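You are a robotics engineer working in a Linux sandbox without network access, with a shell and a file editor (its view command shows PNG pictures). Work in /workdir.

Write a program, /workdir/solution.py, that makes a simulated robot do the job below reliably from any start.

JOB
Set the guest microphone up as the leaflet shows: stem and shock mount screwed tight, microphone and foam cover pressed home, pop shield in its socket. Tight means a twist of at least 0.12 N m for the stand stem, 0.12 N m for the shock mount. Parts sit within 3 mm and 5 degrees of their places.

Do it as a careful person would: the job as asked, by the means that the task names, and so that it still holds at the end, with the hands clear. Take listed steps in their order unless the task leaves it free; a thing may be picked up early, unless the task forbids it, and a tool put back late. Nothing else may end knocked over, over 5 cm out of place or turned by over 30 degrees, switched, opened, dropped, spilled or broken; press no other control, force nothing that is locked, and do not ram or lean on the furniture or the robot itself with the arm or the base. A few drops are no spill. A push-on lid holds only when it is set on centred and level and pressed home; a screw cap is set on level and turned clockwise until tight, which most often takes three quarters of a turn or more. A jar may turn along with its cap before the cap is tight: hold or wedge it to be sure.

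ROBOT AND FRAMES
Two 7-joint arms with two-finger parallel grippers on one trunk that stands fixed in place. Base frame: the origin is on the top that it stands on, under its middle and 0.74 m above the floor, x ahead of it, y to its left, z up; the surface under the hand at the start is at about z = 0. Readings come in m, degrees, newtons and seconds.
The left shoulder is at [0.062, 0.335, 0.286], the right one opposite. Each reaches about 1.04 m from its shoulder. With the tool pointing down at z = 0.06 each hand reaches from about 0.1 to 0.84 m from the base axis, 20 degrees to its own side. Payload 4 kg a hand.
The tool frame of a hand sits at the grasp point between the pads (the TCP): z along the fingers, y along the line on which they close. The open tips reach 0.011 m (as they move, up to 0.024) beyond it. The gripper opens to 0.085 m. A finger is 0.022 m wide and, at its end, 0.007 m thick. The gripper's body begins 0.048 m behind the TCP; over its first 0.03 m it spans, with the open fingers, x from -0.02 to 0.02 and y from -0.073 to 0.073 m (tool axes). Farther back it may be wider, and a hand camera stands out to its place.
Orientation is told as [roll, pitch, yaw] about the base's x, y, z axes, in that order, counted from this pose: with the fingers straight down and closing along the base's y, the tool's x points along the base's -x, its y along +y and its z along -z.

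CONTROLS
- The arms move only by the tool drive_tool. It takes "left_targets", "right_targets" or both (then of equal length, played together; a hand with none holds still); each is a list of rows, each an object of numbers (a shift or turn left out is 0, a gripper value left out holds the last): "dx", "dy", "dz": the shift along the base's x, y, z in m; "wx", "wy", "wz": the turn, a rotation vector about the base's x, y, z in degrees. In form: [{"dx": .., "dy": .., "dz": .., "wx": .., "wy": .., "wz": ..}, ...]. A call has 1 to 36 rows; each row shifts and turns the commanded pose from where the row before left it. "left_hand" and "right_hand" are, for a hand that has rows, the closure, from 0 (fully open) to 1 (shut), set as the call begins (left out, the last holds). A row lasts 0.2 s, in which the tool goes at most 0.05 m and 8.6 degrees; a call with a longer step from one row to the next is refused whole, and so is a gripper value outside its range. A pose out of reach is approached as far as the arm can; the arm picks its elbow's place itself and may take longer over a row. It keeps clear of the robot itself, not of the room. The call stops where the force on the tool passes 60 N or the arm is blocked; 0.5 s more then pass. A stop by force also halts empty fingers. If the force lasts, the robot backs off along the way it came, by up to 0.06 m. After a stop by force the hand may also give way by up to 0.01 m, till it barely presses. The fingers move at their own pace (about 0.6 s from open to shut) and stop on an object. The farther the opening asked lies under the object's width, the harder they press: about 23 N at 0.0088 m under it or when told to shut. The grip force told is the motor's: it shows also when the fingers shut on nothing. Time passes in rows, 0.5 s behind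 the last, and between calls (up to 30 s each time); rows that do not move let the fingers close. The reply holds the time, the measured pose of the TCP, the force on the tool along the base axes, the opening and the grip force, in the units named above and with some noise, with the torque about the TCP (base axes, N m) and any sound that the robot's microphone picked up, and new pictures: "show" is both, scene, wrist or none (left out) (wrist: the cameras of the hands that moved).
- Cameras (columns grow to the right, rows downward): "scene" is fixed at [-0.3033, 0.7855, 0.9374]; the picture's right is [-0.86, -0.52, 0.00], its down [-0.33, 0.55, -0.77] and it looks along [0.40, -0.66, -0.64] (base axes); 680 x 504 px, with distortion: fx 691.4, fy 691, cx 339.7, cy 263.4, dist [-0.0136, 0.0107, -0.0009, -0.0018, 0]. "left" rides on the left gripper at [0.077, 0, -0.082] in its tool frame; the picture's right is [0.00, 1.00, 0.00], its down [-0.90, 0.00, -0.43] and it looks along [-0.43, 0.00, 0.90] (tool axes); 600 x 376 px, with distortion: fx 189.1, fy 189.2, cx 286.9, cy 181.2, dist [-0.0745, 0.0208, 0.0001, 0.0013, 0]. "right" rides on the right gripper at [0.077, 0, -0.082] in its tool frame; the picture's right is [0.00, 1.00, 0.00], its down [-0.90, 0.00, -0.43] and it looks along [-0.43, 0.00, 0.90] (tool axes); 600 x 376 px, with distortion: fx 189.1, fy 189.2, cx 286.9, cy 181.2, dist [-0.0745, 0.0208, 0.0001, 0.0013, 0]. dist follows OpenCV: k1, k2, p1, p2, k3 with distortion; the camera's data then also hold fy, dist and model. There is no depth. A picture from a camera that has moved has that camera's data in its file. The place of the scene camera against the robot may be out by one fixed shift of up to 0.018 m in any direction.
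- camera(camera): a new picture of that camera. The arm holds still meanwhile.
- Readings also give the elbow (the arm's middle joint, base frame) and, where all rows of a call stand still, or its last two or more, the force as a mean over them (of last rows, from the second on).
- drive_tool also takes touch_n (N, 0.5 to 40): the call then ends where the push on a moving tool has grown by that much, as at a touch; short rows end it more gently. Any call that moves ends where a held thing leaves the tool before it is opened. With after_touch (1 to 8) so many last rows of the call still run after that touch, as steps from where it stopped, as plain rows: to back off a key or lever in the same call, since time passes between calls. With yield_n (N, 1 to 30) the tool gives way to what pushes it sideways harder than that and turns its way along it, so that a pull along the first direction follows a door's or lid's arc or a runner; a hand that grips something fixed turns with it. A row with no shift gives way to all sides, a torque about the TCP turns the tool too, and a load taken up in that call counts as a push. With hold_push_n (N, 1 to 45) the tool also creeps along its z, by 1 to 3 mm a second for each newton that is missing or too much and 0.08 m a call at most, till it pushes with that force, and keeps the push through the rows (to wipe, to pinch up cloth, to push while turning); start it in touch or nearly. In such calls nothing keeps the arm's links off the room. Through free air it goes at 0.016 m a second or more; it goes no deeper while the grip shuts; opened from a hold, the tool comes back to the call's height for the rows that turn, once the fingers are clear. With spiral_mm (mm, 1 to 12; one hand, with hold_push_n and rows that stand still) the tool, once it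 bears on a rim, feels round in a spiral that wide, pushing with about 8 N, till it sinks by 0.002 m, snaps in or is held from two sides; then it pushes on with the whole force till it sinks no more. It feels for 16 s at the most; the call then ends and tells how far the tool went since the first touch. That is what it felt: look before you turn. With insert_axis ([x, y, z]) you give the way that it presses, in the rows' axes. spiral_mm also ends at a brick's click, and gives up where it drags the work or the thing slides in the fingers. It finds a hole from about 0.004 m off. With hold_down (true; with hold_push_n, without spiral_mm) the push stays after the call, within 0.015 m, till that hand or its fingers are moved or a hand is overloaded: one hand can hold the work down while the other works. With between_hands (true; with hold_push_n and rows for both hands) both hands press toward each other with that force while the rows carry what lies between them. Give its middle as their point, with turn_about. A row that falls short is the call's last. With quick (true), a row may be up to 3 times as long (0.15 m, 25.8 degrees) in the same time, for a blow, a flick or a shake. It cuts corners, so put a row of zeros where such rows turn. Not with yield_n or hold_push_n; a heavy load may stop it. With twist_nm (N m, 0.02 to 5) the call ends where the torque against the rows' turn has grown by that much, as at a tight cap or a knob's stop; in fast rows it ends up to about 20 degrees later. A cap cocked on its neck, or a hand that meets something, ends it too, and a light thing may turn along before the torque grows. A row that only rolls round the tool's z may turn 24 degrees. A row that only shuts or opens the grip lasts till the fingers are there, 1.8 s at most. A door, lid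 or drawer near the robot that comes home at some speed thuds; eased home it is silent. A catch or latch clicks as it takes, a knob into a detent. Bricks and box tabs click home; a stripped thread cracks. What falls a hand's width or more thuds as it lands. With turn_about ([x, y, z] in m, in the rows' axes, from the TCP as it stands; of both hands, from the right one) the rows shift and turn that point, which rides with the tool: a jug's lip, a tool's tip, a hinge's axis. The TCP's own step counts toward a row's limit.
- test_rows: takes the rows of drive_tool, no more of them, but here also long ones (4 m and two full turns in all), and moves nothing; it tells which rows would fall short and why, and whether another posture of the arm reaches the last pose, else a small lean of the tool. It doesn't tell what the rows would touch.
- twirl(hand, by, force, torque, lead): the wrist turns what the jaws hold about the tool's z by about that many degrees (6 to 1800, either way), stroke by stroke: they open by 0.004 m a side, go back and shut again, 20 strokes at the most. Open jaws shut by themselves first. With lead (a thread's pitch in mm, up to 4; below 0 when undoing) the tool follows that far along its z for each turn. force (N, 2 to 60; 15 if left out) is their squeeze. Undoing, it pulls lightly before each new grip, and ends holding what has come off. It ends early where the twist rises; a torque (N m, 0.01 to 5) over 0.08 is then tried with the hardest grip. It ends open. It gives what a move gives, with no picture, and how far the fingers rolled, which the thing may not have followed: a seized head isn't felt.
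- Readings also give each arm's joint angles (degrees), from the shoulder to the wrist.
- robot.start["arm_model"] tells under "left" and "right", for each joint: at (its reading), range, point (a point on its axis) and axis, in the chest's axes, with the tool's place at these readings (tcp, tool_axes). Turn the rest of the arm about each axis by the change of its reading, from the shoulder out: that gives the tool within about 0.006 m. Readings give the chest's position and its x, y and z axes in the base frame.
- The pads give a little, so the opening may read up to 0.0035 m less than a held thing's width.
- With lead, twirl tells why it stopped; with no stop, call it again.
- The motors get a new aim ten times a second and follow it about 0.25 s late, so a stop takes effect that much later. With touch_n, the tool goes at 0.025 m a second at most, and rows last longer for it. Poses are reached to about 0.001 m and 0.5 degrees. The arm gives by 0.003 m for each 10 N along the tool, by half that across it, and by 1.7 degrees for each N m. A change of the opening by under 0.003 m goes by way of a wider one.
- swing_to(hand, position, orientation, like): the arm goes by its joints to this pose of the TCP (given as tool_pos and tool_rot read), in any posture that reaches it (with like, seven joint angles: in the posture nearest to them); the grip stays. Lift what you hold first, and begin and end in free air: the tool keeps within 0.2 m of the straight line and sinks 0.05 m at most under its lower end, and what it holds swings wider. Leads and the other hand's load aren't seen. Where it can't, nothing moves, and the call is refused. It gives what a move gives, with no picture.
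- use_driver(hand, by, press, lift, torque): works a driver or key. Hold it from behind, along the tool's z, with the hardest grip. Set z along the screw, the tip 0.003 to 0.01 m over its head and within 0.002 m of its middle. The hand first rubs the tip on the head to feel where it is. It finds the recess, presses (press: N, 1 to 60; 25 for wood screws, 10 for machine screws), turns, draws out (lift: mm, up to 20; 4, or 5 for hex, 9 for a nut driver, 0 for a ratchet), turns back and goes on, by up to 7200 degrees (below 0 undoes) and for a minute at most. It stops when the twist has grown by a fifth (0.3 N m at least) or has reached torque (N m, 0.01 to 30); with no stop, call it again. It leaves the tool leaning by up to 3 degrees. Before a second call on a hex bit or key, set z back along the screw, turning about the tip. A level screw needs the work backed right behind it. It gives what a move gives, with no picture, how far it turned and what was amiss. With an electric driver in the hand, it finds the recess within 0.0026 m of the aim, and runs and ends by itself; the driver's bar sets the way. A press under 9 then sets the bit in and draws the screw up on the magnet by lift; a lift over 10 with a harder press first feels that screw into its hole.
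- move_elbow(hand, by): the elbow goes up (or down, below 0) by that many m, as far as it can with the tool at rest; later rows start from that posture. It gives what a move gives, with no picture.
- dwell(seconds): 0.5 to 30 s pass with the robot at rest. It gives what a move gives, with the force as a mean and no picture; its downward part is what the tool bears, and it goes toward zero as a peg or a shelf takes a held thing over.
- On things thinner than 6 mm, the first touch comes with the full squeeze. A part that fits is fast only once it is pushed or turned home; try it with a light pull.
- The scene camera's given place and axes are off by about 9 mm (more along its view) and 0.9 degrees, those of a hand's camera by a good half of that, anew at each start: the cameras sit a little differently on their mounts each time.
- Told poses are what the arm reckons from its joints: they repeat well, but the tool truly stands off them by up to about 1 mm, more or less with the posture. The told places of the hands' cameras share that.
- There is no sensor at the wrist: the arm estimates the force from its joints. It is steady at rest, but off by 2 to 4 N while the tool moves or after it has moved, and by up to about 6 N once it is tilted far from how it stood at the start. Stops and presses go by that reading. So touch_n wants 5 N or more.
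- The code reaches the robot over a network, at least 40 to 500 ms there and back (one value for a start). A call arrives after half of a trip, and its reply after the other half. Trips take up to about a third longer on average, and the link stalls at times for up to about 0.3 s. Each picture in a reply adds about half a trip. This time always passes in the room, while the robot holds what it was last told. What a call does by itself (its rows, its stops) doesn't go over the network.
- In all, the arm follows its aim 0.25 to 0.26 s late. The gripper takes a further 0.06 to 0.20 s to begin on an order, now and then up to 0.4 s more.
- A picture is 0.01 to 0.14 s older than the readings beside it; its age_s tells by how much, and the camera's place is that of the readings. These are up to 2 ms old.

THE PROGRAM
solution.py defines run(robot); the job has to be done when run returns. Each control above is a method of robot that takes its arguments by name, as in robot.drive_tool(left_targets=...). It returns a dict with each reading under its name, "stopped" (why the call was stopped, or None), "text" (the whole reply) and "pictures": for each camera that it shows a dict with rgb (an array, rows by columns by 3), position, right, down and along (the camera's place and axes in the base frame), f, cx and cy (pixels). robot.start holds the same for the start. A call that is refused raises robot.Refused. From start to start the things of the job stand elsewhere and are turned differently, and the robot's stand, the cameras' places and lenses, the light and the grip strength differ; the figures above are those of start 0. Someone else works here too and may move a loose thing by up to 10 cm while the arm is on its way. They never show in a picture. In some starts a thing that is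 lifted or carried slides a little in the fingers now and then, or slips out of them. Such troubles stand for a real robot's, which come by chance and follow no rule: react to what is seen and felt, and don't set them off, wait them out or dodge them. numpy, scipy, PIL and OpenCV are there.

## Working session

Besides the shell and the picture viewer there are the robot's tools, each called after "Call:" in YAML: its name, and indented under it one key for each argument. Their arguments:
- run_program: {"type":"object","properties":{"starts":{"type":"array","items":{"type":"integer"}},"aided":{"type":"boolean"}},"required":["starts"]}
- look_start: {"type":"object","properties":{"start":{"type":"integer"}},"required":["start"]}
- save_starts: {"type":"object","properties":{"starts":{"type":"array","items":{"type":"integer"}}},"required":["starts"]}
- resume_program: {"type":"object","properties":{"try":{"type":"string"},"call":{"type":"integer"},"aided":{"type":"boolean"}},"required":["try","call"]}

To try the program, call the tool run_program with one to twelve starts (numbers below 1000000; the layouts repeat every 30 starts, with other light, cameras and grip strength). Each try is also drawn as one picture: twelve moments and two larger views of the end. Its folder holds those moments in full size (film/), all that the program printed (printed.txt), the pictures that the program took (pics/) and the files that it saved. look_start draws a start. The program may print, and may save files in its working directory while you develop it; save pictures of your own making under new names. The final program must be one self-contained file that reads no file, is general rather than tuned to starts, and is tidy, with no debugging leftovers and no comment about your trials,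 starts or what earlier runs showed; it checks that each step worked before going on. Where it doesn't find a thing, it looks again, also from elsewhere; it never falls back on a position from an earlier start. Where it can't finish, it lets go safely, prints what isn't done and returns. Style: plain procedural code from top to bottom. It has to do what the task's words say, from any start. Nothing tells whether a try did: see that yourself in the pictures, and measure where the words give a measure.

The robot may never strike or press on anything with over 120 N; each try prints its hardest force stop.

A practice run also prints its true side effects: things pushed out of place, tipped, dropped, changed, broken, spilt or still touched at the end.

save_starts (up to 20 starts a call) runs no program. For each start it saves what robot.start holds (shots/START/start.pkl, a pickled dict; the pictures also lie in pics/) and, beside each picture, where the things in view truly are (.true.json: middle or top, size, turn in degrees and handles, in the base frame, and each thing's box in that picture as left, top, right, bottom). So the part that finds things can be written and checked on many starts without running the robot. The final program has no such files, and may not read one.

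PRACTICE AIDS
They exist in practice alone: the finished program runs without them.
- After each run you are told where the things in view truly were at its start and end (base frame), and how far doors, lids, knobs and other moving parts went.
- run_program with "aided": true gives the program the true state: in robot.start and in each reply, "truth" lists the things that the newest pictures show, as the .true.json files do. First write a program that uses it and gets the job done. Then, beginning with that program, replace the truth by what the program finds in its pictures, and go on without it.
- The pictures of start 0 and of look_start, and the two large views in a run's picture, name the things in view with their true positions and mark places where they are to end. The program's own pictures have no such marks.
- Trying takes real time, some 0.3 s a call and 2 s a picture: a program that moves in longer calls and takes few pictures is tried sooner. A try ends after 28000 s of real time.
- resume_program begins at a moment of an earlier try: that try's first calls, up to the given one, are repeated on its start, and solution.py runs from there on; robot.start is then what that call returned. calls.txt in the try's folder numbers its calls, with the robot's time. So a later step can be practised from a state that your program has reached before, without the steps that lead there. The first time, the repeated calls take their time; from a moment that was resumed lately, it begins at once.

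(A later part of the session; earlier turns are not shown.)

```bash
cd /workdir; wc -l src/*.py; cat src/10_head.py src/20_geometry.py
```

```text
   81 src/10_head.py
  233 src/20_geometry.py
  311 src/30_motion.py
  126 src/40_cameras.py
  142 src/44_outlines.py
  342 src/46_finding.py
  169 src/50_looking.py
  310 src/60_handling.py
  341 src/70_fitting.py
 2055 total
"""Sets up the guest microphone: stem, shock mount, microphone, foam cover, pop shield.

A pose of a hand is [x, y, z, yaw, lean, roll] (m, degrees). With all angles zero the
fingers point down and close along y; a positive lean lifts the hand camera's side.
"""
import contextlib
import functools
import itertools
import re
from types import SimpleNamespace

import cv2
import numpy as np
from scipy.ndimage import uniform_filter1d
from scipy.optimize import least_squares
from scipy.spatial.distance import cdist
from scipy.spatial.transform import Rotation

SIDE = {"left": 1, "right": -1}
OTHER = {"left": "right", "right": "left"}
UP = np.array([0.0, 0.0, 1.0])
FINGERS_DOWN = np.diag([-1.0, 1.0, -1.0])
UPPER_ARM, FOREARM, WRIST_TO_TCP = 0.4207, 0.3143, 0.3095
WIDEST = 0.085

# The parts in the leaflet's order. Heights count from a part's lower end. A part is a stack of round,
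# convex sections, each a list of (height, radius); paint tells its colour between two heights. grip is
# the height at which the TCP takes it, and width what the fingers then measure. Over the table, its lower
# end first meets its place at rim, has surely found the way in at bite, and is home at seat.
PARTS = {
    "foot": SimpleNamespace(
        sections=[[(0, 0.066), (0.002, 0.0678), (0.008, 0.0675), (0.021, 0.014)],
                  [(0.021, 0.013), (0.026, 0.013)], [(0.026, 0.005), (0.038, 0.005)]],
        paint=[(0, 0.037, "dark")]),
    "stem": SimpleNamespace(
        sections=[[(0, 0.0112), (0.03, 0.0115), (0.054, 0.0115), (0.06, 0.0111)], [(0.06, 0.005), (0.072, 0.005)]],
        paint=[(0, 0.0715, "steel")], grip=0.045, width=0.0226, rim=0.038, bite=0.035, seat=0.026),
    "mount": SimpleNamespace(
        sections=[[(0, 0.0124), (0.016, 0.0124)], [(0.016, 0.016), (0.048, 0.016)], [(0.0317, 0.0272), (0.046, 0.0272)]],
        paint=[(0, 0.048, "dark")], grip=0.038, width=0.054, rim=0.098, bite=0.095, seat=0.086),
    "mic": SimpleNamespace(
        sections=[[(0, 0.0123), (0.03, 0.0123)],
                  [(0.03, 0.012), (0.0415, 0.0183), (0.075, 0.0188), (0.1114, 0.0188), (0.115, 0.0157)]],
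        paint=[(0, 0.074, "blue"), (0.074, 0.115, "steel")], grip=0.095, width=0.0373, rim=0.134, bite=0.125, seat=0.1065),
    "foam": SimpleNamespace(
        sections=[[(0, 0.0264), (0.003, 0.027), (0.04, 0.027), (0.0464, 0.0253), (0.0506, 0.021), (0.054, 0.012)]],
        paint=[(0, 0.054, "orange")], grip=0.034, width=0.054, rim=0.2215, bite=0.209, seat=0.182),
    "shield": SimpleNamespace(
        sections=[[(0, 0.005), (0.024, 0.005)], [(0.024, 0.0083), (0.064, 0.0083)], [(0.064, 0.003), (0.15, 0.003)]],
        paint=[(0.025, 0.064, "dark"), (0.151, 0.23, "dark")], grip=0.21, width=0.01, rim=0.036, bite=0.026, seat=0.012),
}
SCREWED = ("stem", "mount")
RESTING_TILTS = {"foot": [0], "stem": [0, 90], "mount": [0, 54, 90, 180], "mic": [0, 90], "foam": [0, 90, 180], "shield": [0, 90]}
LINES = {"stem": [(0.03, 0.0115), (0.054, 0.0115)], "mic": [(0.074, 0.0188), (0.115, 0.0157)], "foam": [],
         "mount": [(0.046, 0.0245), (0.046, 0.0272), (0.048, 0.0135), (0.048, 0.016)], "shield": [(0.024, 0.0083)]}
LYING_GRIPS = {"stem": [(0.045, 0.0226), (0.03, 0.0226), (0.012, 0.0226)], "mount": [(0.038, 0.054)],
               "mic": [(0.095, 0.0373), (0.065, 0.0373), (0.018, 0.0246)], "foam": [(0.034, 0.054), (0.02, 0.054)],
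               "shield": [(0.046, 0.0166), (0.085, 0.006), (0.12, 0.006)]}
DISC_HEIGHT, DISC_RADIUS, DISC_HALF = 0.19, 0.04, 0.005
SOCKET_OUT, SOCKET_TOP, SOCKET_HALF, SLOT_HALF = 0.062, 0.036, (0.0104, 0.0137), (0.0035, 0.0064)
BOARD_TOP, PEG_TOP, RING_TOP, RING_OUT = 0.012, 0.023, 0.037, 0.1
LEAFLET_WIDTH, LEAFLET_DEPTH, LEAFLET_HEIGHT = 0.42, 0.193, 0.265

# Colours as ranges of log brightness, log red/green and log green/blue, each against the table top's.
COLOURS = {
    "table": [(-0.55, 0.6), (-0.05, 0.05), (-0.05, 0.065)],
    "wood": [(-1.8, 0.0), (0.13, 0.46), (0.11, 0.6)],
    "orange": [(-1.9, 0.1), (0.47, 0.9), (0.6, 1.4)],
    "blue": [(-1.9, 0.0), (-0.9, -0.13), (-0.9, -0.2)],
    "dark": [(-9.0, -0.85), (-0.3, 1.5), (-0.5, 0.08)],
    "steel": [(-1.3, 0.0), (-0.13, 0.14), (-0.26, 0.12)],
    "paper": [(-0.55, 0.7), (-0.1, 0.03), (-0.2, -0.042)],
}


class Setback(Exception):
    """A step did not work out; the caller may try it another way."""


class Slip(Exception):
    """The held part has left the fingers."""
# ---------------------------------------------------------------- geometry


def wrap(degrees):
    return (degrees + 180.0) % 360.0 - 180.0


def unit(vector):
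    return vector / np.linalg.norm(vector, axis=-1, keepdims=True)


def heading(degrees):
    return np.array([np.cos(np.radians(degrees)), np.sin(np.radians(degrees)), 0.0])


def bearing(vector):
    return float(np.degrees(np.arctan2(vector[1], vector[0])))


def gap(a, b):
    """Distance of two points as seen from above."""
    return float(np.hypot(a[0] - b[0], a[1] - b[1]))


def spin(axis, degrees):
    """Rotation matrix about the x (0), y (1) or z (2) axis."""
    c, s = np.cos(np.radians(degrees)), np.sin(np.radians(degrees))
    i, j = (axis + 1) % 3, (axis + 2) % 3
    matrix = np.eye(3)
    matrix[i, i], matrix[i, j], matrix[j, i], matrix[j, j] = c, -s, s, c
    return matrix


def tool_axes(pose):
    return spin(2, pose[3]) @ spin(0, pose[5]) @ spin(1, pose[4]) @ FINGERS_DOWN


def pose_of(position, axes):
    yaw, roll, lean = Rotation.from_matrix(axes @ FINGERS_DOWN).as_euler("ZXY", degrees=True)
    return np.array([*position, yaw, lean, roll])


def raised(pose, by):
    return np.array(pose, float) + [0, 0, by, 0, 0, 0]


def backed_off(pose, by):
    return np.array(pose, float) - [*(by * tool_axes(pose)[:, 2]), 0, 0, 0]


def slant_of(pose):
    """The angle between the fingers and straight down."""
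    return float(np.degrees(np.arccos(np.clip(-tool_axes(pose)[2, 2], -1, 1))))


def chain(a, b, radius, end_radius=None):
    """Balls [x, y, z, r] along a rod from a to b."""
    end_radius = radius if end_radius is None else end_radius
    count = int(np.linalg.norm(np.subtract(b, a)) / (0.7 * min(radius, end_radius))) + 2
    return np.linspace([*a, radius], [*b, end_radius], count)


def placed(balls, position, axes):
    return np.column_stack([balls[:, :3] @ axes.T + position, balls[:, 3]])


def lowest(balls, pose=None):
    """The height of the lowest point of balls, which ride with the tool if a pose is given."""
    balls = balls if pose is None else placed(balls, pose[:3], tool_axes(pose))
    return float((balls[:, 2] - balls[:, 3]).min())


def rooms_between(balls, others):
    """For each of the balls, the room between it and the nearest of the others."""
    return (cdist(balls[:, :3], others[:, :3]) - balls[:, 3:] - others[:, 3]).min(axis=1)


def room_between(balls, others):
    return float(rooms_between(balls, others).min())


# ---------------------------------------------------------------- the robot's body


def shoulder(hand):
    return np.array([0.06, 0.33 * SIDE[hand], 0.2858])


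def posture(hand, pose):
    """Joint angles, elbow and wrist with the elbow up; None outside the joints' comfortable range."""
    axes = tool_axes(pose)
    wrist = pose[:3] - WRIST_TO_TCP * axes[:, 2]
    reach = wrist - shoulder(hand)
    span, out = np.linalg.norm(reach), np.hypot(reach[0], reach[1])
    if not 0.255 < span < 0.722 or out < 0.09:
        return None
    pan = bearing(reach)
    bend = np.degrees(np.arccos((span**2 - UPPER_ARM**2 - FOREARM**2) / (2 * UPPER_ARM * FOREARM)))
    lift = np.degrees(np.arctan2(out, reach[2])
                      - np.arccos((span**2 + UPPER_ARM**2 - FOREARM**2) / (2 * span * UPPER_ARM)))
    rest = (spin(2, pan) @ spin(1, lift + bend)).T @ axes @ spin(2, 180)
    twist, flex = bearing(rest[:, 2]), np.degrees(np.arccos(np.clip(rest[2, 2], -1, 1)))
    roll = bearing([-rest[2, 0], rest[2, 1]])
    if abs(pan) > 160 or abs(twist) > 140 or not 12 < flex < 113 or abs(roll) > 165:
        return None
    side = SIDE[hand]
    joints = [-side * pan, lift, 0.0, bend, side * twist, flex, side * roll]
    elbow = shoulder(hand) + UPPER_ARM * (spin(2, pan) @ spin(1, lift))[:, 2]
    return SimpleNamespace(joints=joints, elbow=elbow, wrist=wrist)


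def tip_reach(opening):
    """How far the finger tips stand beyond the TCP."""
    return np.sqrt(0.057**2 - (opening / 2 - 0.004) ** 2) - 0.0328


def hand_balls(opening):
    """The fingers, gripper body, camera and wrist as balls in the tool frame."""
    half, tip = opening / 2, tip_reach(opening)
    balls = [(0.077, 0, -0.092, 0.028), (0.045, 0, -0.115, 0.025)]
    balls += [(0.062, y, -0.155, 0.024) for y in (-0.028, 0, 0.028)]
    balls += [(0, 0, -0.092, 0.04)] + [(0, 0, z, 0.047) for z in np.arange(-0.13, -0.32, -0.035)]
    for s in (-1, 1):
        balls += [(x, s * (half + 0.0035), tip - back, 0.004)
                  for x in (-0.007, 0.007) for back in (0.004, 0.012, 0.02)]
        balls += [(0, s * (half + 0.007), tip - 0.032, 0.011), (0, s * (half + 0.012), tip - 0.048, 0.015),
                  (0, s * (0.044 + 0.12 * opening), -0.052, 0.019), (0, s * 0.04, -0.075, 0.022),
                  (0, s * 0.015, -0.068, 0.02)]
    return np.array(balls)


@functools.cache
def fixed_balls():
    """The mast with its bracket, and the two arms' columns."""
    parts = [chain([0, 0, 0.02], [0, 0, 0.04], 0.052), chain([0, 0, 0.05], [0, 0, 0.1], 0.03),
             chain([-0.1, 0, 0.103], [0.055, 0, 0.103], 0.03), chain([0, 0, 0.11], [-0.17, 0, 0.8], 0.025)]
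    for hand in SIDE:
        foot = shoulder(hand) * [1, 1, 0]
        parts += [chain(foot, foot + 0.08 * UP, 0.048), chain(foot + 0.1 * UP, foot + 0.16 * UP, 0.048),
                  chain(foot + 0.2 * UP, shoulder(hand), 0.055, 0.068)]
    return np.vstack(parts)


def arm_at(hand, pose, opening, elbow=None):
    """An arm, hand included, at a pose; with the elbow up unless its place is given."""
    elbow = posture(hand, pose).elbow if elbow is None else np.array(elbow)
    return np.vstack([chain(shoulder(hand), elbow, 0.062), chain(elbow, backed_off(pose, WRIST_TO_TCP)[:3], 0.056),
                      placed(hand_balls(opening), pose[:3], tool_axes(pose))])


def arm_balls(job, hand):
    """An arm as it stands now."""
    return arm_at(hand, where(job, hand), opening_of(job, hand), job.now[hand + "_elbow"])


# ---------------------------------------------------------------- the things on the table


def thing_at(base, yaw=0.0, tilt=0.0, roll=0.0):
    """A thing with its lower end at base; its z axis is tilted toward the yaw's heading."""
    return SimpleNamespace(base=np.array(base, float), axes=spin(2, yaw) @ spin(1, tilt) @ spin(2, roll))


def stands(thing):
    return thing.axes[2, 2] > 0.98


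def length_of(name):
    return DISC_HEIGHT + DISC_RADIUS if name == "shield" else max(section[-1][0] for section in PARTS[name].sections)


def radius_at(name, z):
    return max(np.interp(z, *np.transpose(section), left=0, right=0) for section in PARTS[name].sections)


def middle_of(name, thing):
    return thing.base + thing.axes[:, 2] * length_of(name) / 2


def ring(count):
    angles = np.linspace(0, 2 * np.pi, count, endpoint=False)
    return np.column_stack([np.cos(angles), np.sin(angles), 0 * angles])


@functools.cache
def part_balls(name):
    """A part as balls in its own frame."""
    top = np.vstack(PARTS[name].sections)[:, 0].max()
    balls = []
    for z in np.linspace(0.002 if name == "foot" else 0.005, top - 0.005, int(top / 0.011) + 1):
        radius = radius_at(name, z)
        size = min(radius, 0.0115 if radius < 0.012 else 0.007)
        balls += [(*point, size) for point in ring(int((radius - size) * 550) + 1) * (radius - size) + z * UP]
    if name == "foot":
        balls += [(SOCKET_OUT, y, z, 0.011) for y in (-0.008, 0.008) for z in (0.012, 0.026)]
    if name == "shield":
        balls += [(0, r * y, DISC_HEIGHT + r * z, 0.0055) for r in (0.017, 0.035) for y, z, _ in ring(int(r * 700))]
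    return np.array(balls)


def balls_of(name, thing):
    return placed(part_balls(name), thing.base, thing.axes)


def leaflet_points(leaflet, across, up):
    """Points of the leaflet's face; across runs from -1 to 1, up from 0 to 1."""
    local = np.stack([up * LEAFLET_DEPTH, across * LEAFLET_WIDTH / 2, up * LEAFLET_HEIGHT], axis=-1)
    return local @ leaflet.axes.T + leaflet.base


def held_thing(job):
    """The held part in the base frame."""
    pose = where(job, job.held.hand)
    return SimpleNamespace(base=pose[:3] + tool_axes(pose) @ job.held.base, axes=tool_axes(pose) @ job.held.axes)


def robot_balls(job, hand):
    """The rest of the robot, as a hand meets it: the other arm is parked, unless it is waiting with a part."""
    other = OTHER[hand]
    arm = arm_balls(job, other) if job.waiting == other else arm_at(other, park_poses(other)[-1], 0)
    return np.vstack([fixed_balls(), arm + [0, 0, 0, 0.01], *job.berths[hand]])


def obstacle_balls(job, hand, leave_out=()):
    """All that a hand has to keep off."""
    parts = [robot_balls(job, hand), job.boards, job.wall]
    if job.held and job.held.hand == OTHER[hand] == job.waiting:
        parts.append(balls_of(job.held.name, held_thing(job)))
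    parts += [balls_of(name, thing) for name, thing in job.things.items() if name not in leave_out]
    if job.leaflet:
        face = leaflet_points(job.leaflet, *np.meshgrid(np.linspace(-1, 1, 18), np.linspace(0, 1, 14))).reshape(-1, 3)
        parts.append(np.column_stack([face, np.full(len(face), 0.018)]))
    return np.vstack(parts)
```

```bash
cd /workdir; cat src/30_motion.py
```

```text
# ---------------------------------------------------------------- moving

CRUISE = 0.085


def where(job, hand):
    """The pose that the arm reads; job.aim holds the one it was last told."""
    axes = Rotation.from_euler("xyz", job.now[hand + "_tool_rot"], degrees=True).as_matrix()
    return pose_of(job.now[hand + "_tool_pos"], axes @ FINGERS_DOWN)


def opening_of(job, hand):
    return job.now[hand + "_opening"]


def closure_for(opening):
    return float(np.clip(1 - opening / WIDEST, 0, 1))


def command(job, control, **arguments):
    """Calls a control of the robot and keeps its readings."""
    try:
        reply = getattr(job.robot, control)(**arguments)
    except job.robot.Refused as refusal:
        raise Setback(f"{control} was refused: {refusal}") from refusal
    if "left_tool_pos" in reply:
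        job.now = reply
        job.heard += str(reply.get("heard", ""))
    if control in ("twirl", "swing_to"):
        job.aim[arguments["hand"]] = where(job, arguments["hand"])
    return reply


def rows_along(poses):
    rows = []
    for a, b in zip(poses, poses[1:]):
        turn = Rotation.from_matrix(tool_axes(b) @ tool_axes(a).T).as_rotvec(degrees=True)
        rows.append(dict(zip(("dx", "dy", "dz", "wx", "wy", "wz"), map(float, [*(b - a)[:3], *turn]))))
    return rows


def fell_short(reply):
    return any("out of reach" in key for key in reply)


def drive(job, hand, poses, **options):
    """Drives one hand through the poses (the first is where it is), up to the first stop."""
    rows = rows_along(poses)
    for first in range(0, len(rows), 36):
        reply = command(job, "drive_tool", **{hand + "_targets": rows[first:first + 36]}, **options)
        if reply["stopped"] or fell_short(reply):
            poses = [where(job, hand)]
            break
    job.aim[hand] = np.array(poses[-1], float)
    if job.held and opening_of(job, job.held.hand) < max(job.held.width - 0.005, 0.002):
        raise Slip(f"the {job.held.name} slipped out of the fingers")
    return reply


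def hold(job, hand, rows=1, **options):
    return drive(job, hand, [job.aim[hand]] * (rows + 1), **options)


def set_fingers(job, hand, opening):
    hold(job, hand, 2, **{hand + "_hand": closure_for(opening)})
    return opening_of(job, hand)


def straight(start, goal, step=0.03):
    """Poses on the straight way, at most a row apart."""
    change = np.array(goal, float) - start
    change[3] = wrap(change[3])
    count = int(max(np.linalg.norm(change[:3]) / step, np.linalg.norm(change[3:]) / 6)) + 1
    return list(np.linspace(start, start + change, count + 1))


def follow(job, hand, poses):
    reply = drive(job, hand, poses)
    if reply["stopped"] or fell_short(reply):
        raise Setback(f"the {hand} arm did not get through: {reply['stopped'] or 'out of reach'}")


def move(job, hand, goal, step=0.03):
    follow(job, hand, straight(job.aim[hand], goal, step))


def settle(job, hand, goal):
    """Goes to the goal, and once more if the reading is still well off it."""
    move(job, hand, goal, 0.015)
    error = where(job, hand) - goal
    if np.linalg.norm(error[:3]) > 0.0008 or np.abs(wrap(error[3:])).max() > 0.6:
        job.aim[hand] = where(job, hand)
        move(job, hand, goal)


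def raise_elbow(job, hand):
    """Brings the elbow back on top, which is the posture that all plans assume."""
    planned = posture(hand, where(job, hand))
    if planned and np.linalg.norm(planned.elbow - job.now[hand + "_elbow"]) > 0.06:
        command(job, "move_elbow", hand=hand, by=0.4)


def in_reach(job, hand, poses):
    """Asks the robot whether the arm can follow these poses from where it stands.

    Where the robot keeps a wider berth round itself than the plan did, later plans do so too.
    """
    poses = [poses[k] for k in np.unique(np.linspace(0, len(poses) - 1, 37).round().astype(int))]
    verdict = command(job, "test_rows", **{hand + "_targets": rows_along(poses)})["text"]
    too_close = re.search(r"row (\d+): the arm would meet", verdict)
    balls = leading_balls(hand, poses[int(too_close[1])], hand_balls(opening_of(job, hand))) if too_close else None
    if balls is not None:
        robot = robot_balls(job, hand)
        rooms = rooms_between(robot, balls)
        if 0 < rooms.min() < 0.02:
            job.berths[hand].append(robot[rooms.argmin()] + [0, 0, 0, rooms.min() + 0.005])
    return "fall short" not in verdict


def leading_balls(hand, pose, body):
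    """The hand (balls in the tool frame) and the forearm at a pose; None if that is out of reach."""
    arm = posture(hand, pose)
    if arm is None:
        return None
    return np.vstack([placed(body, pose[:3], tool_axes(pose)), np.linspace([*arm.elbow, 0.06], [*arm.wrist, 0.056], 6)])


def room_at(hand, pose, body, obstacles):
    """Least room round the hand and the forearm; -1 if out of reach."""
    balls = leading_balls(hand, pose, body)
    if balls is None:
        return -1.0
    low, high = balls[:, :3].min(axis=0) - 0.12, balls[:, :3].max(axis=0) + 0.12
    near = ((obstacles[:, :3] + obstacles[:, 3:] > low) & (obstacles[:, :3] - obstacles[:, 3:] < high)).all(axis=1)
    return min(room_between(balls, obstacles[near]), 0.06) if near.any() else 0.06


def station_of(hand, pose):
    """A pose as the arm sees it: the wrist's bearing, distance and height from the shoulder, and the hand's angles."""
    wrist, arm = backed_off(pose, WRIST_TO_TCP)[:3] - shoulder(hand), posture(hand, pose)
    wound = 180 - SIDE[hand] * arm.joints[6] if arm else 180
    yaw = wound + wrap(pose[3] - bearing(wrist) - wound)
    return np.array([bearing(wrist), np.hypot(wrist[0], wrist[1]), wrist[2], yaw, *pose[4:]])


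def strain(hand, pose):
    """0 where a slanting hand can come and go with ease, 1 and more at the ends of the arm's range."""
    pan, out, z = station_of(hand, pose)[:3]
    return slant_of(pose) / 45 * max(0, (0.33 - np.hypot(out, z)) / 0.075, (0.15 - out) / 0.06, (abs(pan) - 100) / 40)


def pose_at(hand, station):
    """The pose at a station, which is first drawn into the arm's range."""
    pan, out, z, yaw, lean, roll = station
    out = np.clip(out, np.sqrt(max(0.2551**2 - z**2, 0.0901**2)), np.sqrt(max(0.7219**2 - z**2, 0.01)))
    return backed_off([*(shoulder(hand) + out * heading(pan) + z * UP), wrap(pan + yaw), lean, roll], -WRIST_TO_TCP)


def poses_between(hand, a, b):
    """Poses from one station to another, the first left out."""
    count = int(np.linalg.norm((b - a) * [0.0175 * max(a[1], b[1]), 1, 1, 0.004, 0.005, 0.005]) / 0.03) + 1
    return [pose_at(hand, station) for station in np.linspace(a, b, count + 1)[1:]]


def routes(hand, start, goal, body, obstacles):
    """Free routes to the goal, as poses: the roomy, plain and low ones first."""
    if room_at(hand, goal, body, obstacles) < -0.002:
        return
    a, b = station_of(hand, start), station_of(hand, goal)
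    ends = [(pose, room_at(hand, pose, body, obstacles) if posture(hand, pose) else 0, lowest(body, pose))
            for pose in (start, goal)]
    least = min(a[2], b[2])
    if gap(start, goal) > 0.12 or np.abs(wrap(goal - start)[3:]).max() > 30:
        least = max(station[2] + CRUISE - low for station, (_, _, low) in zip((a, b), ends))
    for margin, tries in ((0.035, 100), (0.015, 500), (0.005, 500)):
        free = functools.partial(way_is_free, hand, body, obstacles, ends, margin)
        plain = ([a] + [raised(end, z - end[2]) for end in (a, b) if z > end[2] + 0.002] + [b]
                 for z in np.arange(least, least + 0.4, 0.05))
        for stations in itertools.chain(filter(free, plain), detours(a, b, free, tries)):
            poses = [start] + [pose for pair in zip(stations, stations[1:]) for pose in poses_between(hand, *pair)]
            yield [start] + [step for pair in zip(poses, poses[1:]) for step in straight(*pair, 0.04)[1:]]


def way_is_free(hand, body, obstacles, ends, margin, stations):
    """Whether the way through the stations keeps a margin; near its ends a route may be as tight and low as they are."""
    poses = [pose for pair in zip(stations, stations[1:]) for pose in poses_between(hand, *pair)]
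    for pose in poses[3::7] + poses:
        needed, floor = margin, CRUISE - 0.03
        for end, room, low in ends:
            away = gap(pose, end) + 0.001 * np.abs(wrap(pose - end)[3:]).sum()
            needed, floor = min(needed, room - 0.003 + 0.25 * away), min(floor, low - 0.003 + 0.25 * away)
        if lowest(body, pose) < floor or room_at(hand, pose, body, obstacles) < needed:
            return False
    return True


def detours(a, b, free, tries):
    """Stations from a to b, found by growing a tree of free steps from each end until the two can be joined."""
    scale = np.array([0.009, 1, 1, 0.002, 0.006, 0.008])
    random = np.random.default_rng(0)
    trees = [[[a]], [[b]]]
    for attempt in range(tries):
        own, other = trees[attempt % 2], trees[1 - attempt % 2]
        aim = own[random.integers(len(own))][-1] + (random.normal(0, 0.08, 6) + [0, 0, 0.02, 0, 0, 0]) / scale
        path = min(own, key=lambda path: np.linalg.norm((path[-1] - aim) * scale))
        step = path[-1] + random.uniform(0.2, 0.8) * (aim - path[-1])
        if free([path[-1], step]):
            own.append(path + [step])
            onward = min(other, key=lambda path: np.linalg.norm((path[-1] - step) * scale))
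            if free([step, onward[-1]]):
                stations = (own[-1] + onward[::-1])[::-1 if attempt % 2 else 1]
                kept = [0]
                while kept[-1] < len(stations) - 1:
                    kept.append(next((k for k in range(len(stations) - 1, kept[-1] + 1, -1)
                                      if free([stations[kept[-1]], stations[k]])), kept[-1] + 1))
                yield [stations[k] for k in kept]
                return


def body_of(job, hand):
    balls = hand_balls(WIDEST if hand in job.parked else opening_of(job, hand))
    held = job.held
    return np.vstack([balls, balls_of(held.name, held)]) if held and held.hand == hand else balls


def travel(job, hand, goal, reset=True):
    """Takes the hand, and what it holds, to the goal by a free route."""
    employ(job, hand)
    if reset and abs(job.now[hand + "_joint angles"][2]) > 70:
        reset_posture(job, hand)
    free_routes = routes(hand, job.aim[hand], np.array(goal, float), body_of(job, hand), obstacle_balls(job, hand))
    poses = None
    for poses in itertools.islice(free_routes, 3):
        if in_reach(job, hand, poses):
            follow(job, hand, poses)
            raise_elbow(job, hand)
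            return
    if poses is None or not reset:
        raise Setback(f"no free way for the {hand} hand")
    reset_posture(job, hand)
    travel(job, hand, goal, reset=False)


def swing(job, hand, pose):
    """Goes by the joints to the pose, in the elbow-up posture; for free air only."""
    angles = Rotation.from_matrix(tool_axes(pose) @ FINGERS_DOWN).as_euler("xyz", degrees=True)
    reply = command(job, "swing_to", hand=hand, position=pose[:3].tolist(), orientation=angles.tolist(),
                    like=[float(angle) for angle in posture(hand, pose).joints])
    if reply["stopped"]:
        raise Setback(f"the {hand} arm was stopped: {reply['stopped']}")


def reset_posture(job, hand):
    """Rises to where there is room and untwists an arm whose elbow has wandered."""
    body, obstacles = body_of(job, hand), obstacle_balls(job, hand)
    here = station_of(hand, job.aim[hand])
    here[2] = max(here[2], 0.36 + 0.4 * max(body[:, 2].max() - 0.03, 0))
    home = np.array([here[0], 0.25, here[2], here[3], 0, 0])
    for pose in poses_between(hand, here, home):
        if room_at(hand, pose, body, obstacles) > 0.055:
            travel(job, hand, pose, reset=False)
            swing(job, hand, pose)
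            return
    raise Setback(f"the {hand} hand cannot rise")


def park_poses(hand):
    """The stations of an arm that turns out of the other's way, close round its own column."""
    poses = []
    for angle, out in ((-25, 0.13), (130, 0.13), (135, 0.28)):
        spot = shoulder(hand) + out * heading(SIDE[hand] * angle)
        poses.append(np.array([spot[0], spot[1], 0.42, SIDE[hand] * (angle + 90), 0, 0]))
    return poses


def park(job, hand):
    if hand not in job.parked:
        job.busy = hand
        travel(job, hand, park_poses(hand)[0])
        set_fingers(job, hand, 0)
        for station in park_poses(hand):
            swing(job, hand, station)
        job.parked.add(hand)
        job.busy, job.waiting = job.waiting, None


def employ(job, hand):
    """Makes this hand the one at work: the other is parked, this one comes round."""
    if job.busy == hand:
        return
    if job.waiting != OTHER[hand]:
        park(job, OTHER[hand])
    if hand in job.parked:
        for station in park_poses(hand)[1::-1]:
            swing(job, hand, station)
        set_fingers(job, hand, WIDEST)
        job.parked.remove(hand)
    job.busy = hand


def unfold(job):
    """Brings both arms from wherever they start to the elbow-up posture over the table."""
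    for hand in SIDE:
        pose = job.aim[hand]
        inward = 0.04 * unit((shoulder(hand) - pose[:3]) * [1, 1, 0])
        drive(job, hand, straight(pose, raised(pose, max(0.34 - pose[2], 0.01)) + [*inward, 0, 0, 0]))
    ready = {hand: np.array([0.28, 0.17 * side, 0.4, 0, 0, 0]) for hand, side in SIDE.items()}
    for hand in sorted(SIDE, key=lambda hand: SIDE[hand] * job.aim[hand][1]):
        drive(job, hand, straight(job.aim[hand], ready[hand]))
    for hand in SIDE:
        swing(job, hand, ready[hand])
```

```bash
cd /workdir; cat src/40_cameras.py src/44_outlines.py
```

```text
# ---------------------------------------------------------------- cameras

CAMERA_PLACE = np.array([0.077, 0, -0.082])
OPPONENT_COLOURS = np.array([[0.33, 0.34, 0.33], [1.5, -1.5, 0.0], [1.0, 1.0, -2.0]], np.float32)
LOG_COLOURS = np.array([[0.33, 0.34, 0.33], [1.0, -1.0, 0.0], [0.0, 1.0, -1.0]], np.float32)


def take_view(job, hand):
    """A picture of the hand's camera, taken at rest, with the robot as it stood."""
    picture = hold(job, hand, show="wrist")["pictures"][hand]
    lens = SimpleNamespace(focal=np.array([picture["f"], picture["fy"]]), middle=np.array([picture["cx"], picture["cy"]]),
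                           dist=np.array(picture["dist"], float))
    view = SimpleNamespace(hand=hand, rgb=np.asarray(picture["rgb"], np.uint8), lens=lens, tool=where(job, hand),
                           told_place=np.array(picture["position"], float),
                           told_axes=np.column_stack([picture["right"], picture["down"], picture["along"]]),
                           robot=np.vstack([fixed_balls(), arm_balls(job, "left"), arm_balls(job, "right")]))
    return develop(job, view)


def develop(job, view):
    """Adds what the searches need: the corrected camera, the colours, and where the robot is not in the way."""
    aim_camera(view, job.corrections.get(view.hand, np.zeros(6)))
    blurred = cv2.GaussianBlur(view.rgb.astype(np.float32), (0, 0), 0.7)
    view.smooth = blurred @ OPPONENT_COLOURS.T
    height, width = blurred.shape[:2]
    coarse = np.stack(np.meshgrid(np.arange(1.5, width, 4), np.arange(1.5, height, 4)), axis=-1)
    flat = cv2.undistortPoints(((coarse - view.lens.middle) / view.lens.focal).reshape(-1, 1, 2), np.eye(3), view.lens.dist)
    rays = np.column_stack([flat[:, 0], np.ones(len(flat))]) @ view.axes.T
    blocked = hidden(view.place, view.place + 2 * rays, view.robot + [0, 0, 0, 0.003]).reshape(coarse.shape[:2])
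    view.clear = cv2.resize(1 - blocked.astype(np.float32), (width, height))
    shade = np.log(blurred + 3) @ LOG_COLOURS.T
    if view.hand not in job.table_shades:
        pixels = project(view, floor_grid((0.05, 0.4), (-0.3, 0.3), 0.015)).reshape(-1, 2)
        shades = sample(shade, pixels[sample(view.clear, pixels) > 0.9])
        alike = cdist(*[shades / [0.2, 0.025, 0.025]] * 2) < 1
        job.table_shades[view.hand] = np.median(shades[alike[alike.sum(axis=1).argmax()]], axis=0)
    view.shade = shade - job.table_shades[view.hand]
    return view


def likeness(shades, colour):
    """From 0 to 1, how well shades agree with a named colour."""
    low, high = np.array(COLOURS[colour], np.float32).T
    return np.clip(0.5 + np.minimum(shades - low, high - shades) / np.float32([0.3, 0.04, 0.05]), 0, 1).min(axis=-1)


def floor_grid(xs, ys, step):
    x, y = np.meshgrid(np.arange(*xs, step), np.arange(*ys, step))
    return np.stack([x, y, 0 * x], axis=-1)


def hidden(eye, points, balls):
    """Which points have a ball between them and the eye; the balls round the eye itself don't count."""
    balls = balls[np.linalg.norm(balls[:, :3] - eye, axis=1) > balls[:, 3] + 0.005]
    sight, centres = points - eye, balls[:, :3] - eye
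    ahead = unit(sight) @ centres.T
    along = np.clip(ahead, 0, np.linalg.norm(sight, axis=1, keepdims=True))
    return ((centres**2).sum(axis=1) - 2 * along * ahead + along**2 < balls[:, 3] ** 2).any(axis=1)


def viewpoints(job, hand, name, earlier=(), above=0.05):
    """Poses for a close look at a thing, best first; turned away from the earlier ones if any are given."""
    thing = job.things[name]
    point, balls = middle_of(name, thing), balls_of(name, thing)
    body, obstacles = body_of(job, hand), obstacle_balls(job, hand)
    screens = obstacle_balls(job, hand, leave_out=[name] + job.on_stand * (name == "foot"))
    screens = screens[(screens[:, 2] > 0.045) & (np.linalg.norm(screens[:, :2] - point[:2], axis=1) > screens[:, 3] + 0.02)]
    options = []
    for yaw, rise, back in itertools.product(range(0, 360, 30), np.arange(above, 0.36, 0.045), (-0.02, 0.025, 0.05, 0.077, 0.12)):
        spot = point + (CAMERA_PLACE[0] - back) * heading(yaw)
        cost = rise + 0.5 * abs(back - 0.025) + 0.0001 * abs(wrap(yaw - job.aim[hand][3])) + 0.015 * whim(job)
        cost += sum(0.12 * max(1 - abs(wrap(yaw - other[3])) / 100, 0) for other in earlier)
        options.append((cost, np.array([spot[0], spot[1], balls[:, 2].max() + rise, yaw, 0, 0])))
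    for _, pose in sorted(options, key=lambda option: option[0]):
        eye = pose[:3] + tool_axes(pose) @ CAMERA_PLACE
        outward, _, depth = ((balls[:, :3] - eye) @ tool_axes(pose)).T
        in_frame = (outward + balls[:, 3] < 0.3 * depth).all()
        if (in_frame and lowest(body, pose) > 0.04 and room_at(hand, pose, body, obstacles) > 0.025
                and not hidden(eye, point + 0.012 * ring(4), screens).any()):
            yield pose


def first_that_works(action, options, tries=4):
    """Does the action with one option after the other until it meets no setback."""
    setback = Setback("no way to do it within reach")
    for option in itertools.islice(options, tries):
        try:
            return action(option)
        except Setback as latest:
            setback = latest
    raise setback


def look_from(job, hand, poses):
    def look(pose):
        travel(job, hand, pose)
        return take_view(job, hand)
    return first_that_works(look, poses)


def aim_camera(view, correction):
    """Sets the view's place and axes: those told, corrected by a shift and a turn in the camera's own frame."""
    view.place = view.told_place + view.told_axes @ correction[:3]
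    view.axes = view.told_axes @ Rotation.from_rotvec(correction[3:]).as_matrix()
    return view


def project(view, points):
    """Pixels of points; those behind the camera or far outside its field come out far off the picture."""
    local = (points - view.place) @ view.axes
    depth = np.maximum(local[..., 2], 1e-4)
    x, y = local[..., 0] / depth, local[..., 1] / depth
    k1, k2, p1, p2, k3 = view.lens.dist
    square = np.minimum(x * x + y * y, 6.0)
    scale = 1 + square * (k1 + square * (k2 + square * k3))
    bent = np.stack([x * scale + 2 * p1 * x * y + p2 * (square + 2 * x * x),
                     y * scale + 2 * p2 * x * y + p1 * (square + 2 * y * y)], axis=-1)
    return np.where(square[..., None] < 6, bent * view.lens.focal + view.lens.middle, -1000.0)


def sample(image, pixels, outside=0.0):
    """The image's values at pixels of any array shape, interpolated."""
    flat = pixels.reshape(-1, 2).astype(np.float32)
    padded = np.resize(flat, (len(flat) // 1000 + 1, 1000, 2))
    values = cv2.remap(image, padded, None, cv2.INTER_LINEAR, borderValue=(outside,) * 4)
    return values.reshape(-1, *image.shape[2:])[:len(flat)].reshape(*pixels.shape[:-1], *image.shape[2:])
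# ---------------------------------------------------------------- fitting outlines


@functools.cache
def pieces_of(name):
    """Convex point sets in the part's frame, each with whether it is a flat mark that shows from above."""
    pieces = [(np.vstack([ring(72) * radius + z * UP for z, radius in section]), False)
              for section in PARTS[name].sections]
    if name in ("foot", "stem"):
        pieces.append((ring(48) * 0.005 + length_of(name) * UP, True))
    if name == "stem":
        pieces.append((ring(72) * 0.011 + 0.06 * UP, True))
    if name == "foot":
        corners = np.array([[1, 1], [1, -1], [-1, -1], [-1, 1]])
        for half, levels, marked in ((SOCKET_HALF, (0.002, SOCKET_TOP), False), (SLOT_HALF, (SOCKET_TOP,), True)):
            pieces.append((np.array([[SOCKET_OUT + x, y, z] for x, y in corners * half for z in levels]), marked))
    if name == "shield":
        rim = ring(72)[:, [2, 0, 1]] * DISC_RADIUS + DISC_HEIGHT * UP
        pieces.append((np.vstack([rim + [x, 0, 0] for x in (-DISC_HALF, DISC_HALF)]), False))
    return pieces


def outline(view, name, thing, most=200):
    """Points along the part's outline in a view (in the part's frame), and the outward normals in the picture."""
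    def flatten(points):
        local = (points @ thing.axes.T + thing.base - view.place) @ view.axes
        return local[:, :2] / np.maximum(local[:, 2:], 0.01) * view.lens.focal

    loops = []
    from_above = unit(view.place - thing.base - length_of(name) * thing.axes[:, 2]) @ thing.axes[:, 2] > 0.3
    for points, marked in pieces_of(name):
        if marked and not from_above:
            continue
        order = cv2.convexHull(flatten(points).astype(np.float32), clockwise=False, returnPoints=False)[:, 0]
        loops.append((points[np.append(order, order[0])], marked))
    spacing = max(2.0, max(cv2.arcLength(flatten(loop).astype(np.float32), False) for loop, _ in loops) / most)
    kept, ahead = [], []
    for loop, marked in loops:
        lengths = np.append(0, np.cumsum(np.linalg.norm(np.diff(flatten(loop), axis=0), axis=1)))
        stations = np.linspace(0, lengths[-1], int(lengths[-1] / spacing) + 2, endpoint=False) + 0.5
        points, beyond = (np.column_stack([np.interp(stations + step, lengths, loop[:, i], period=lengths[-1])
                                           for i in range(3)]) for step in (0, 0.2))
        shows = np.ones(len(points), bool)
        for other, _ in loops:
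            if other is not loop and not marked:
                corners = flatten(other)
                inward = unit(np.diff(corners, axis=0)) @ [[0, 1], [-1, 0]]
                shows &= (flatten(points) @ inward.T - (corners[:-1] * inward).sum(axis=1)).min(axis=1) < -1.0
        kept.append(points[shows])
        ahead.append(beyond[shows])
    points, beyond = np.vstack(kept), np.vstack(ahead)
    step = pixels_of(view, thing, beyond) - pixels_of(view, thing, points)
    return points, step @ [[0, -1], [1, 0]] / (np.linalg.norm(step, axis=1, keepdims=True) + 1e-9)


def pixels_of(view, thing, points):
    return project(view, points @ thing.axes.T + thing.base)


def find_edges(view, name, thing, reach, screens):
    """For the visible outline points, the nearest clear edge across the outline within reach pixels."""
    points, normals = outline(view, name, thing)
    pixels = pixels_of(view, thing, points)
    seen = ((pixels > 4) & (pixels < np.array(view.rgb.shape[1::-1]) - 5)).all(axis=1)
    seen &= ~hidden(view.place, points @ thing.axes.T + thing.base, screens)
    points, normals, pixels = points[seen], normals[seen], pixels[seen]
    offsets = np.arange(-reach - 1.5, reach + 1.6, 0.5)
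    across = pixels[:, None] + offsets[:, None] * normals[:, None]
    along = normals[:, None, ::-1] * [1, -1]
    colours = np.mean([sample(view.smooth, across + shift * along) for shift in (-1.2, 0, 1.2)], axis=0)
    slope = np.linalg.norm(colours[:, 4:] - colours[:, :-4], axis=2)
    offsets = offsets[2:-2]
    peaks = (slope[:, 1:-1] >= slope[:, :-2]) & (slope[:, 1:-1] > slope[:, 2:])
    merit = peaks * np.sqrt(slope[:, 1:-1]) * np.exp(-0.5 * (offsets[1:-1] / reach) ** 2)
    rows, best = np.arange(len(points)), merit.argmax(axis=1) + 1
    before, peak, after = (slope[rows, best + k] for k in (-1, 0, 1))
    offset = offsets[best] + np.clip(0.25 * (before - after) / np.minimum(before - 2 * peak + after, -1e-6), -0.25, 0.25)
    weight = np.clip((peak - 4) / 14, 0, 1) * (merit.max(axis=1) > 0)
    return SimpleNamespace(points=points, normals=normals, targets=pixels + offset[:, None] * normals, weight=weight,
                           share=seen.mean())


def misfit(view, thing, edges):
    return ((pixels_of(view, thing, edges.points) - edges.targets) * edges.normals).sum(axis=1)


def nudged(name, thing, change, frame):
    """The thing shifted, and turned about its middle, by a change given in the frame's axes."""
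    turn = Rotation.from_rotvec(frame @ change[3:]).as_matrix()
    middle = middle_of(name, thing)
    return SimpleNamespace(base=middle + turn @ (thing.base - middle) + frame @ change[:3], axes=turn @ thing.axes)


def robust_solution(residuals, start):
    return least_squares(residuals, start, loss="cauchy", diff_step=None, max_nfev=12).x


def fit_outline(views, name, thing, freedom, screens, frame=np.eye(3), reaches=(6, 3, 1.5)):
    """Moves a thing until its outline lies on the edges in the views; gives it and the share that does.

    freedom tells how far it may be expected to shift (m) and turn (degrees) along the frame's axes.
    """
    freedom = np.array([*freedom[:3], *np.radians(freedom[3:])])
    change, fitted = np.zeros(6), thing
    for reach in reaches:
        found = [(view, find_edges(view, name, fitted, reach, np.vstack([view.robot, screens]))) for view in views]

        def residuals(values):
            trial = nudged(name, thing, values * freedom, frame)
            return np.concatenate([values] + [edges.weight * misfit(view, trial, edges) / (0.25 * reach + 0.2)
                                              for view, edges in found])

        change = robust_solution(residuals, change)
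        fitted = nudged(name, thing, change * freedom, frame)
    fitted.match = [float(((np.abs(misfit(view, fitted, edges)) < 1) * (edges.weight > 0.2)).sum()
                          / max(len(edges.weight), 12)) for view, edges in found]
    return fitted


def fit_camera(groups, screens, slack=0.02):
    """The correction of one hand camera that makes the foot's outline agree in all views.

    Each group is a place of the foot with the views taken while it stood there.
    """
    camera_freedom = np.array([0.004] * 3 + [np.radians(0.5)] * 3)
    foot_freedom = np.array([slack, slack, 0, 0, 0, 0.1])

    def unpack(values):
        feet = [nudged("foot", foot, values[6 * k + 6:6 * k + 12] * foot_freedom, np.eye(3)) for k, (foot, _) in enumerate(groups)]
        return [(aim_camera(view, values[:6] * camera_freedom), foot) for foot, (_, views) in zip(feet, groups) for view in views]

    values = np.zeros(6 + 6 * len(groups))
    for reach in (12, 6, 3, 1.5, 1.5):
        found = [find_edges(view, "foot", foot, reach, np.vstack([view.robot, screens])) for view, foot in unpack(values)]

        def residuals(trial):
            return np.concatenate([trial] + [edges.weight * misfit(view, foot, edges) / (0.25 * reach + 0.2)
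                                             for (view, foot), edges in zip(unpack(trial), found)])

        values = robust_solution(residuals, values)
    errors = np.concatenate([misfit(view, foot, edges)[edges.weight > 0.2] for (view, foot), edges in zip(unpack(values), found)])
    return values[:6] * camera_freedom, float(np.mean(np.abs(errors) < 0.7))
```

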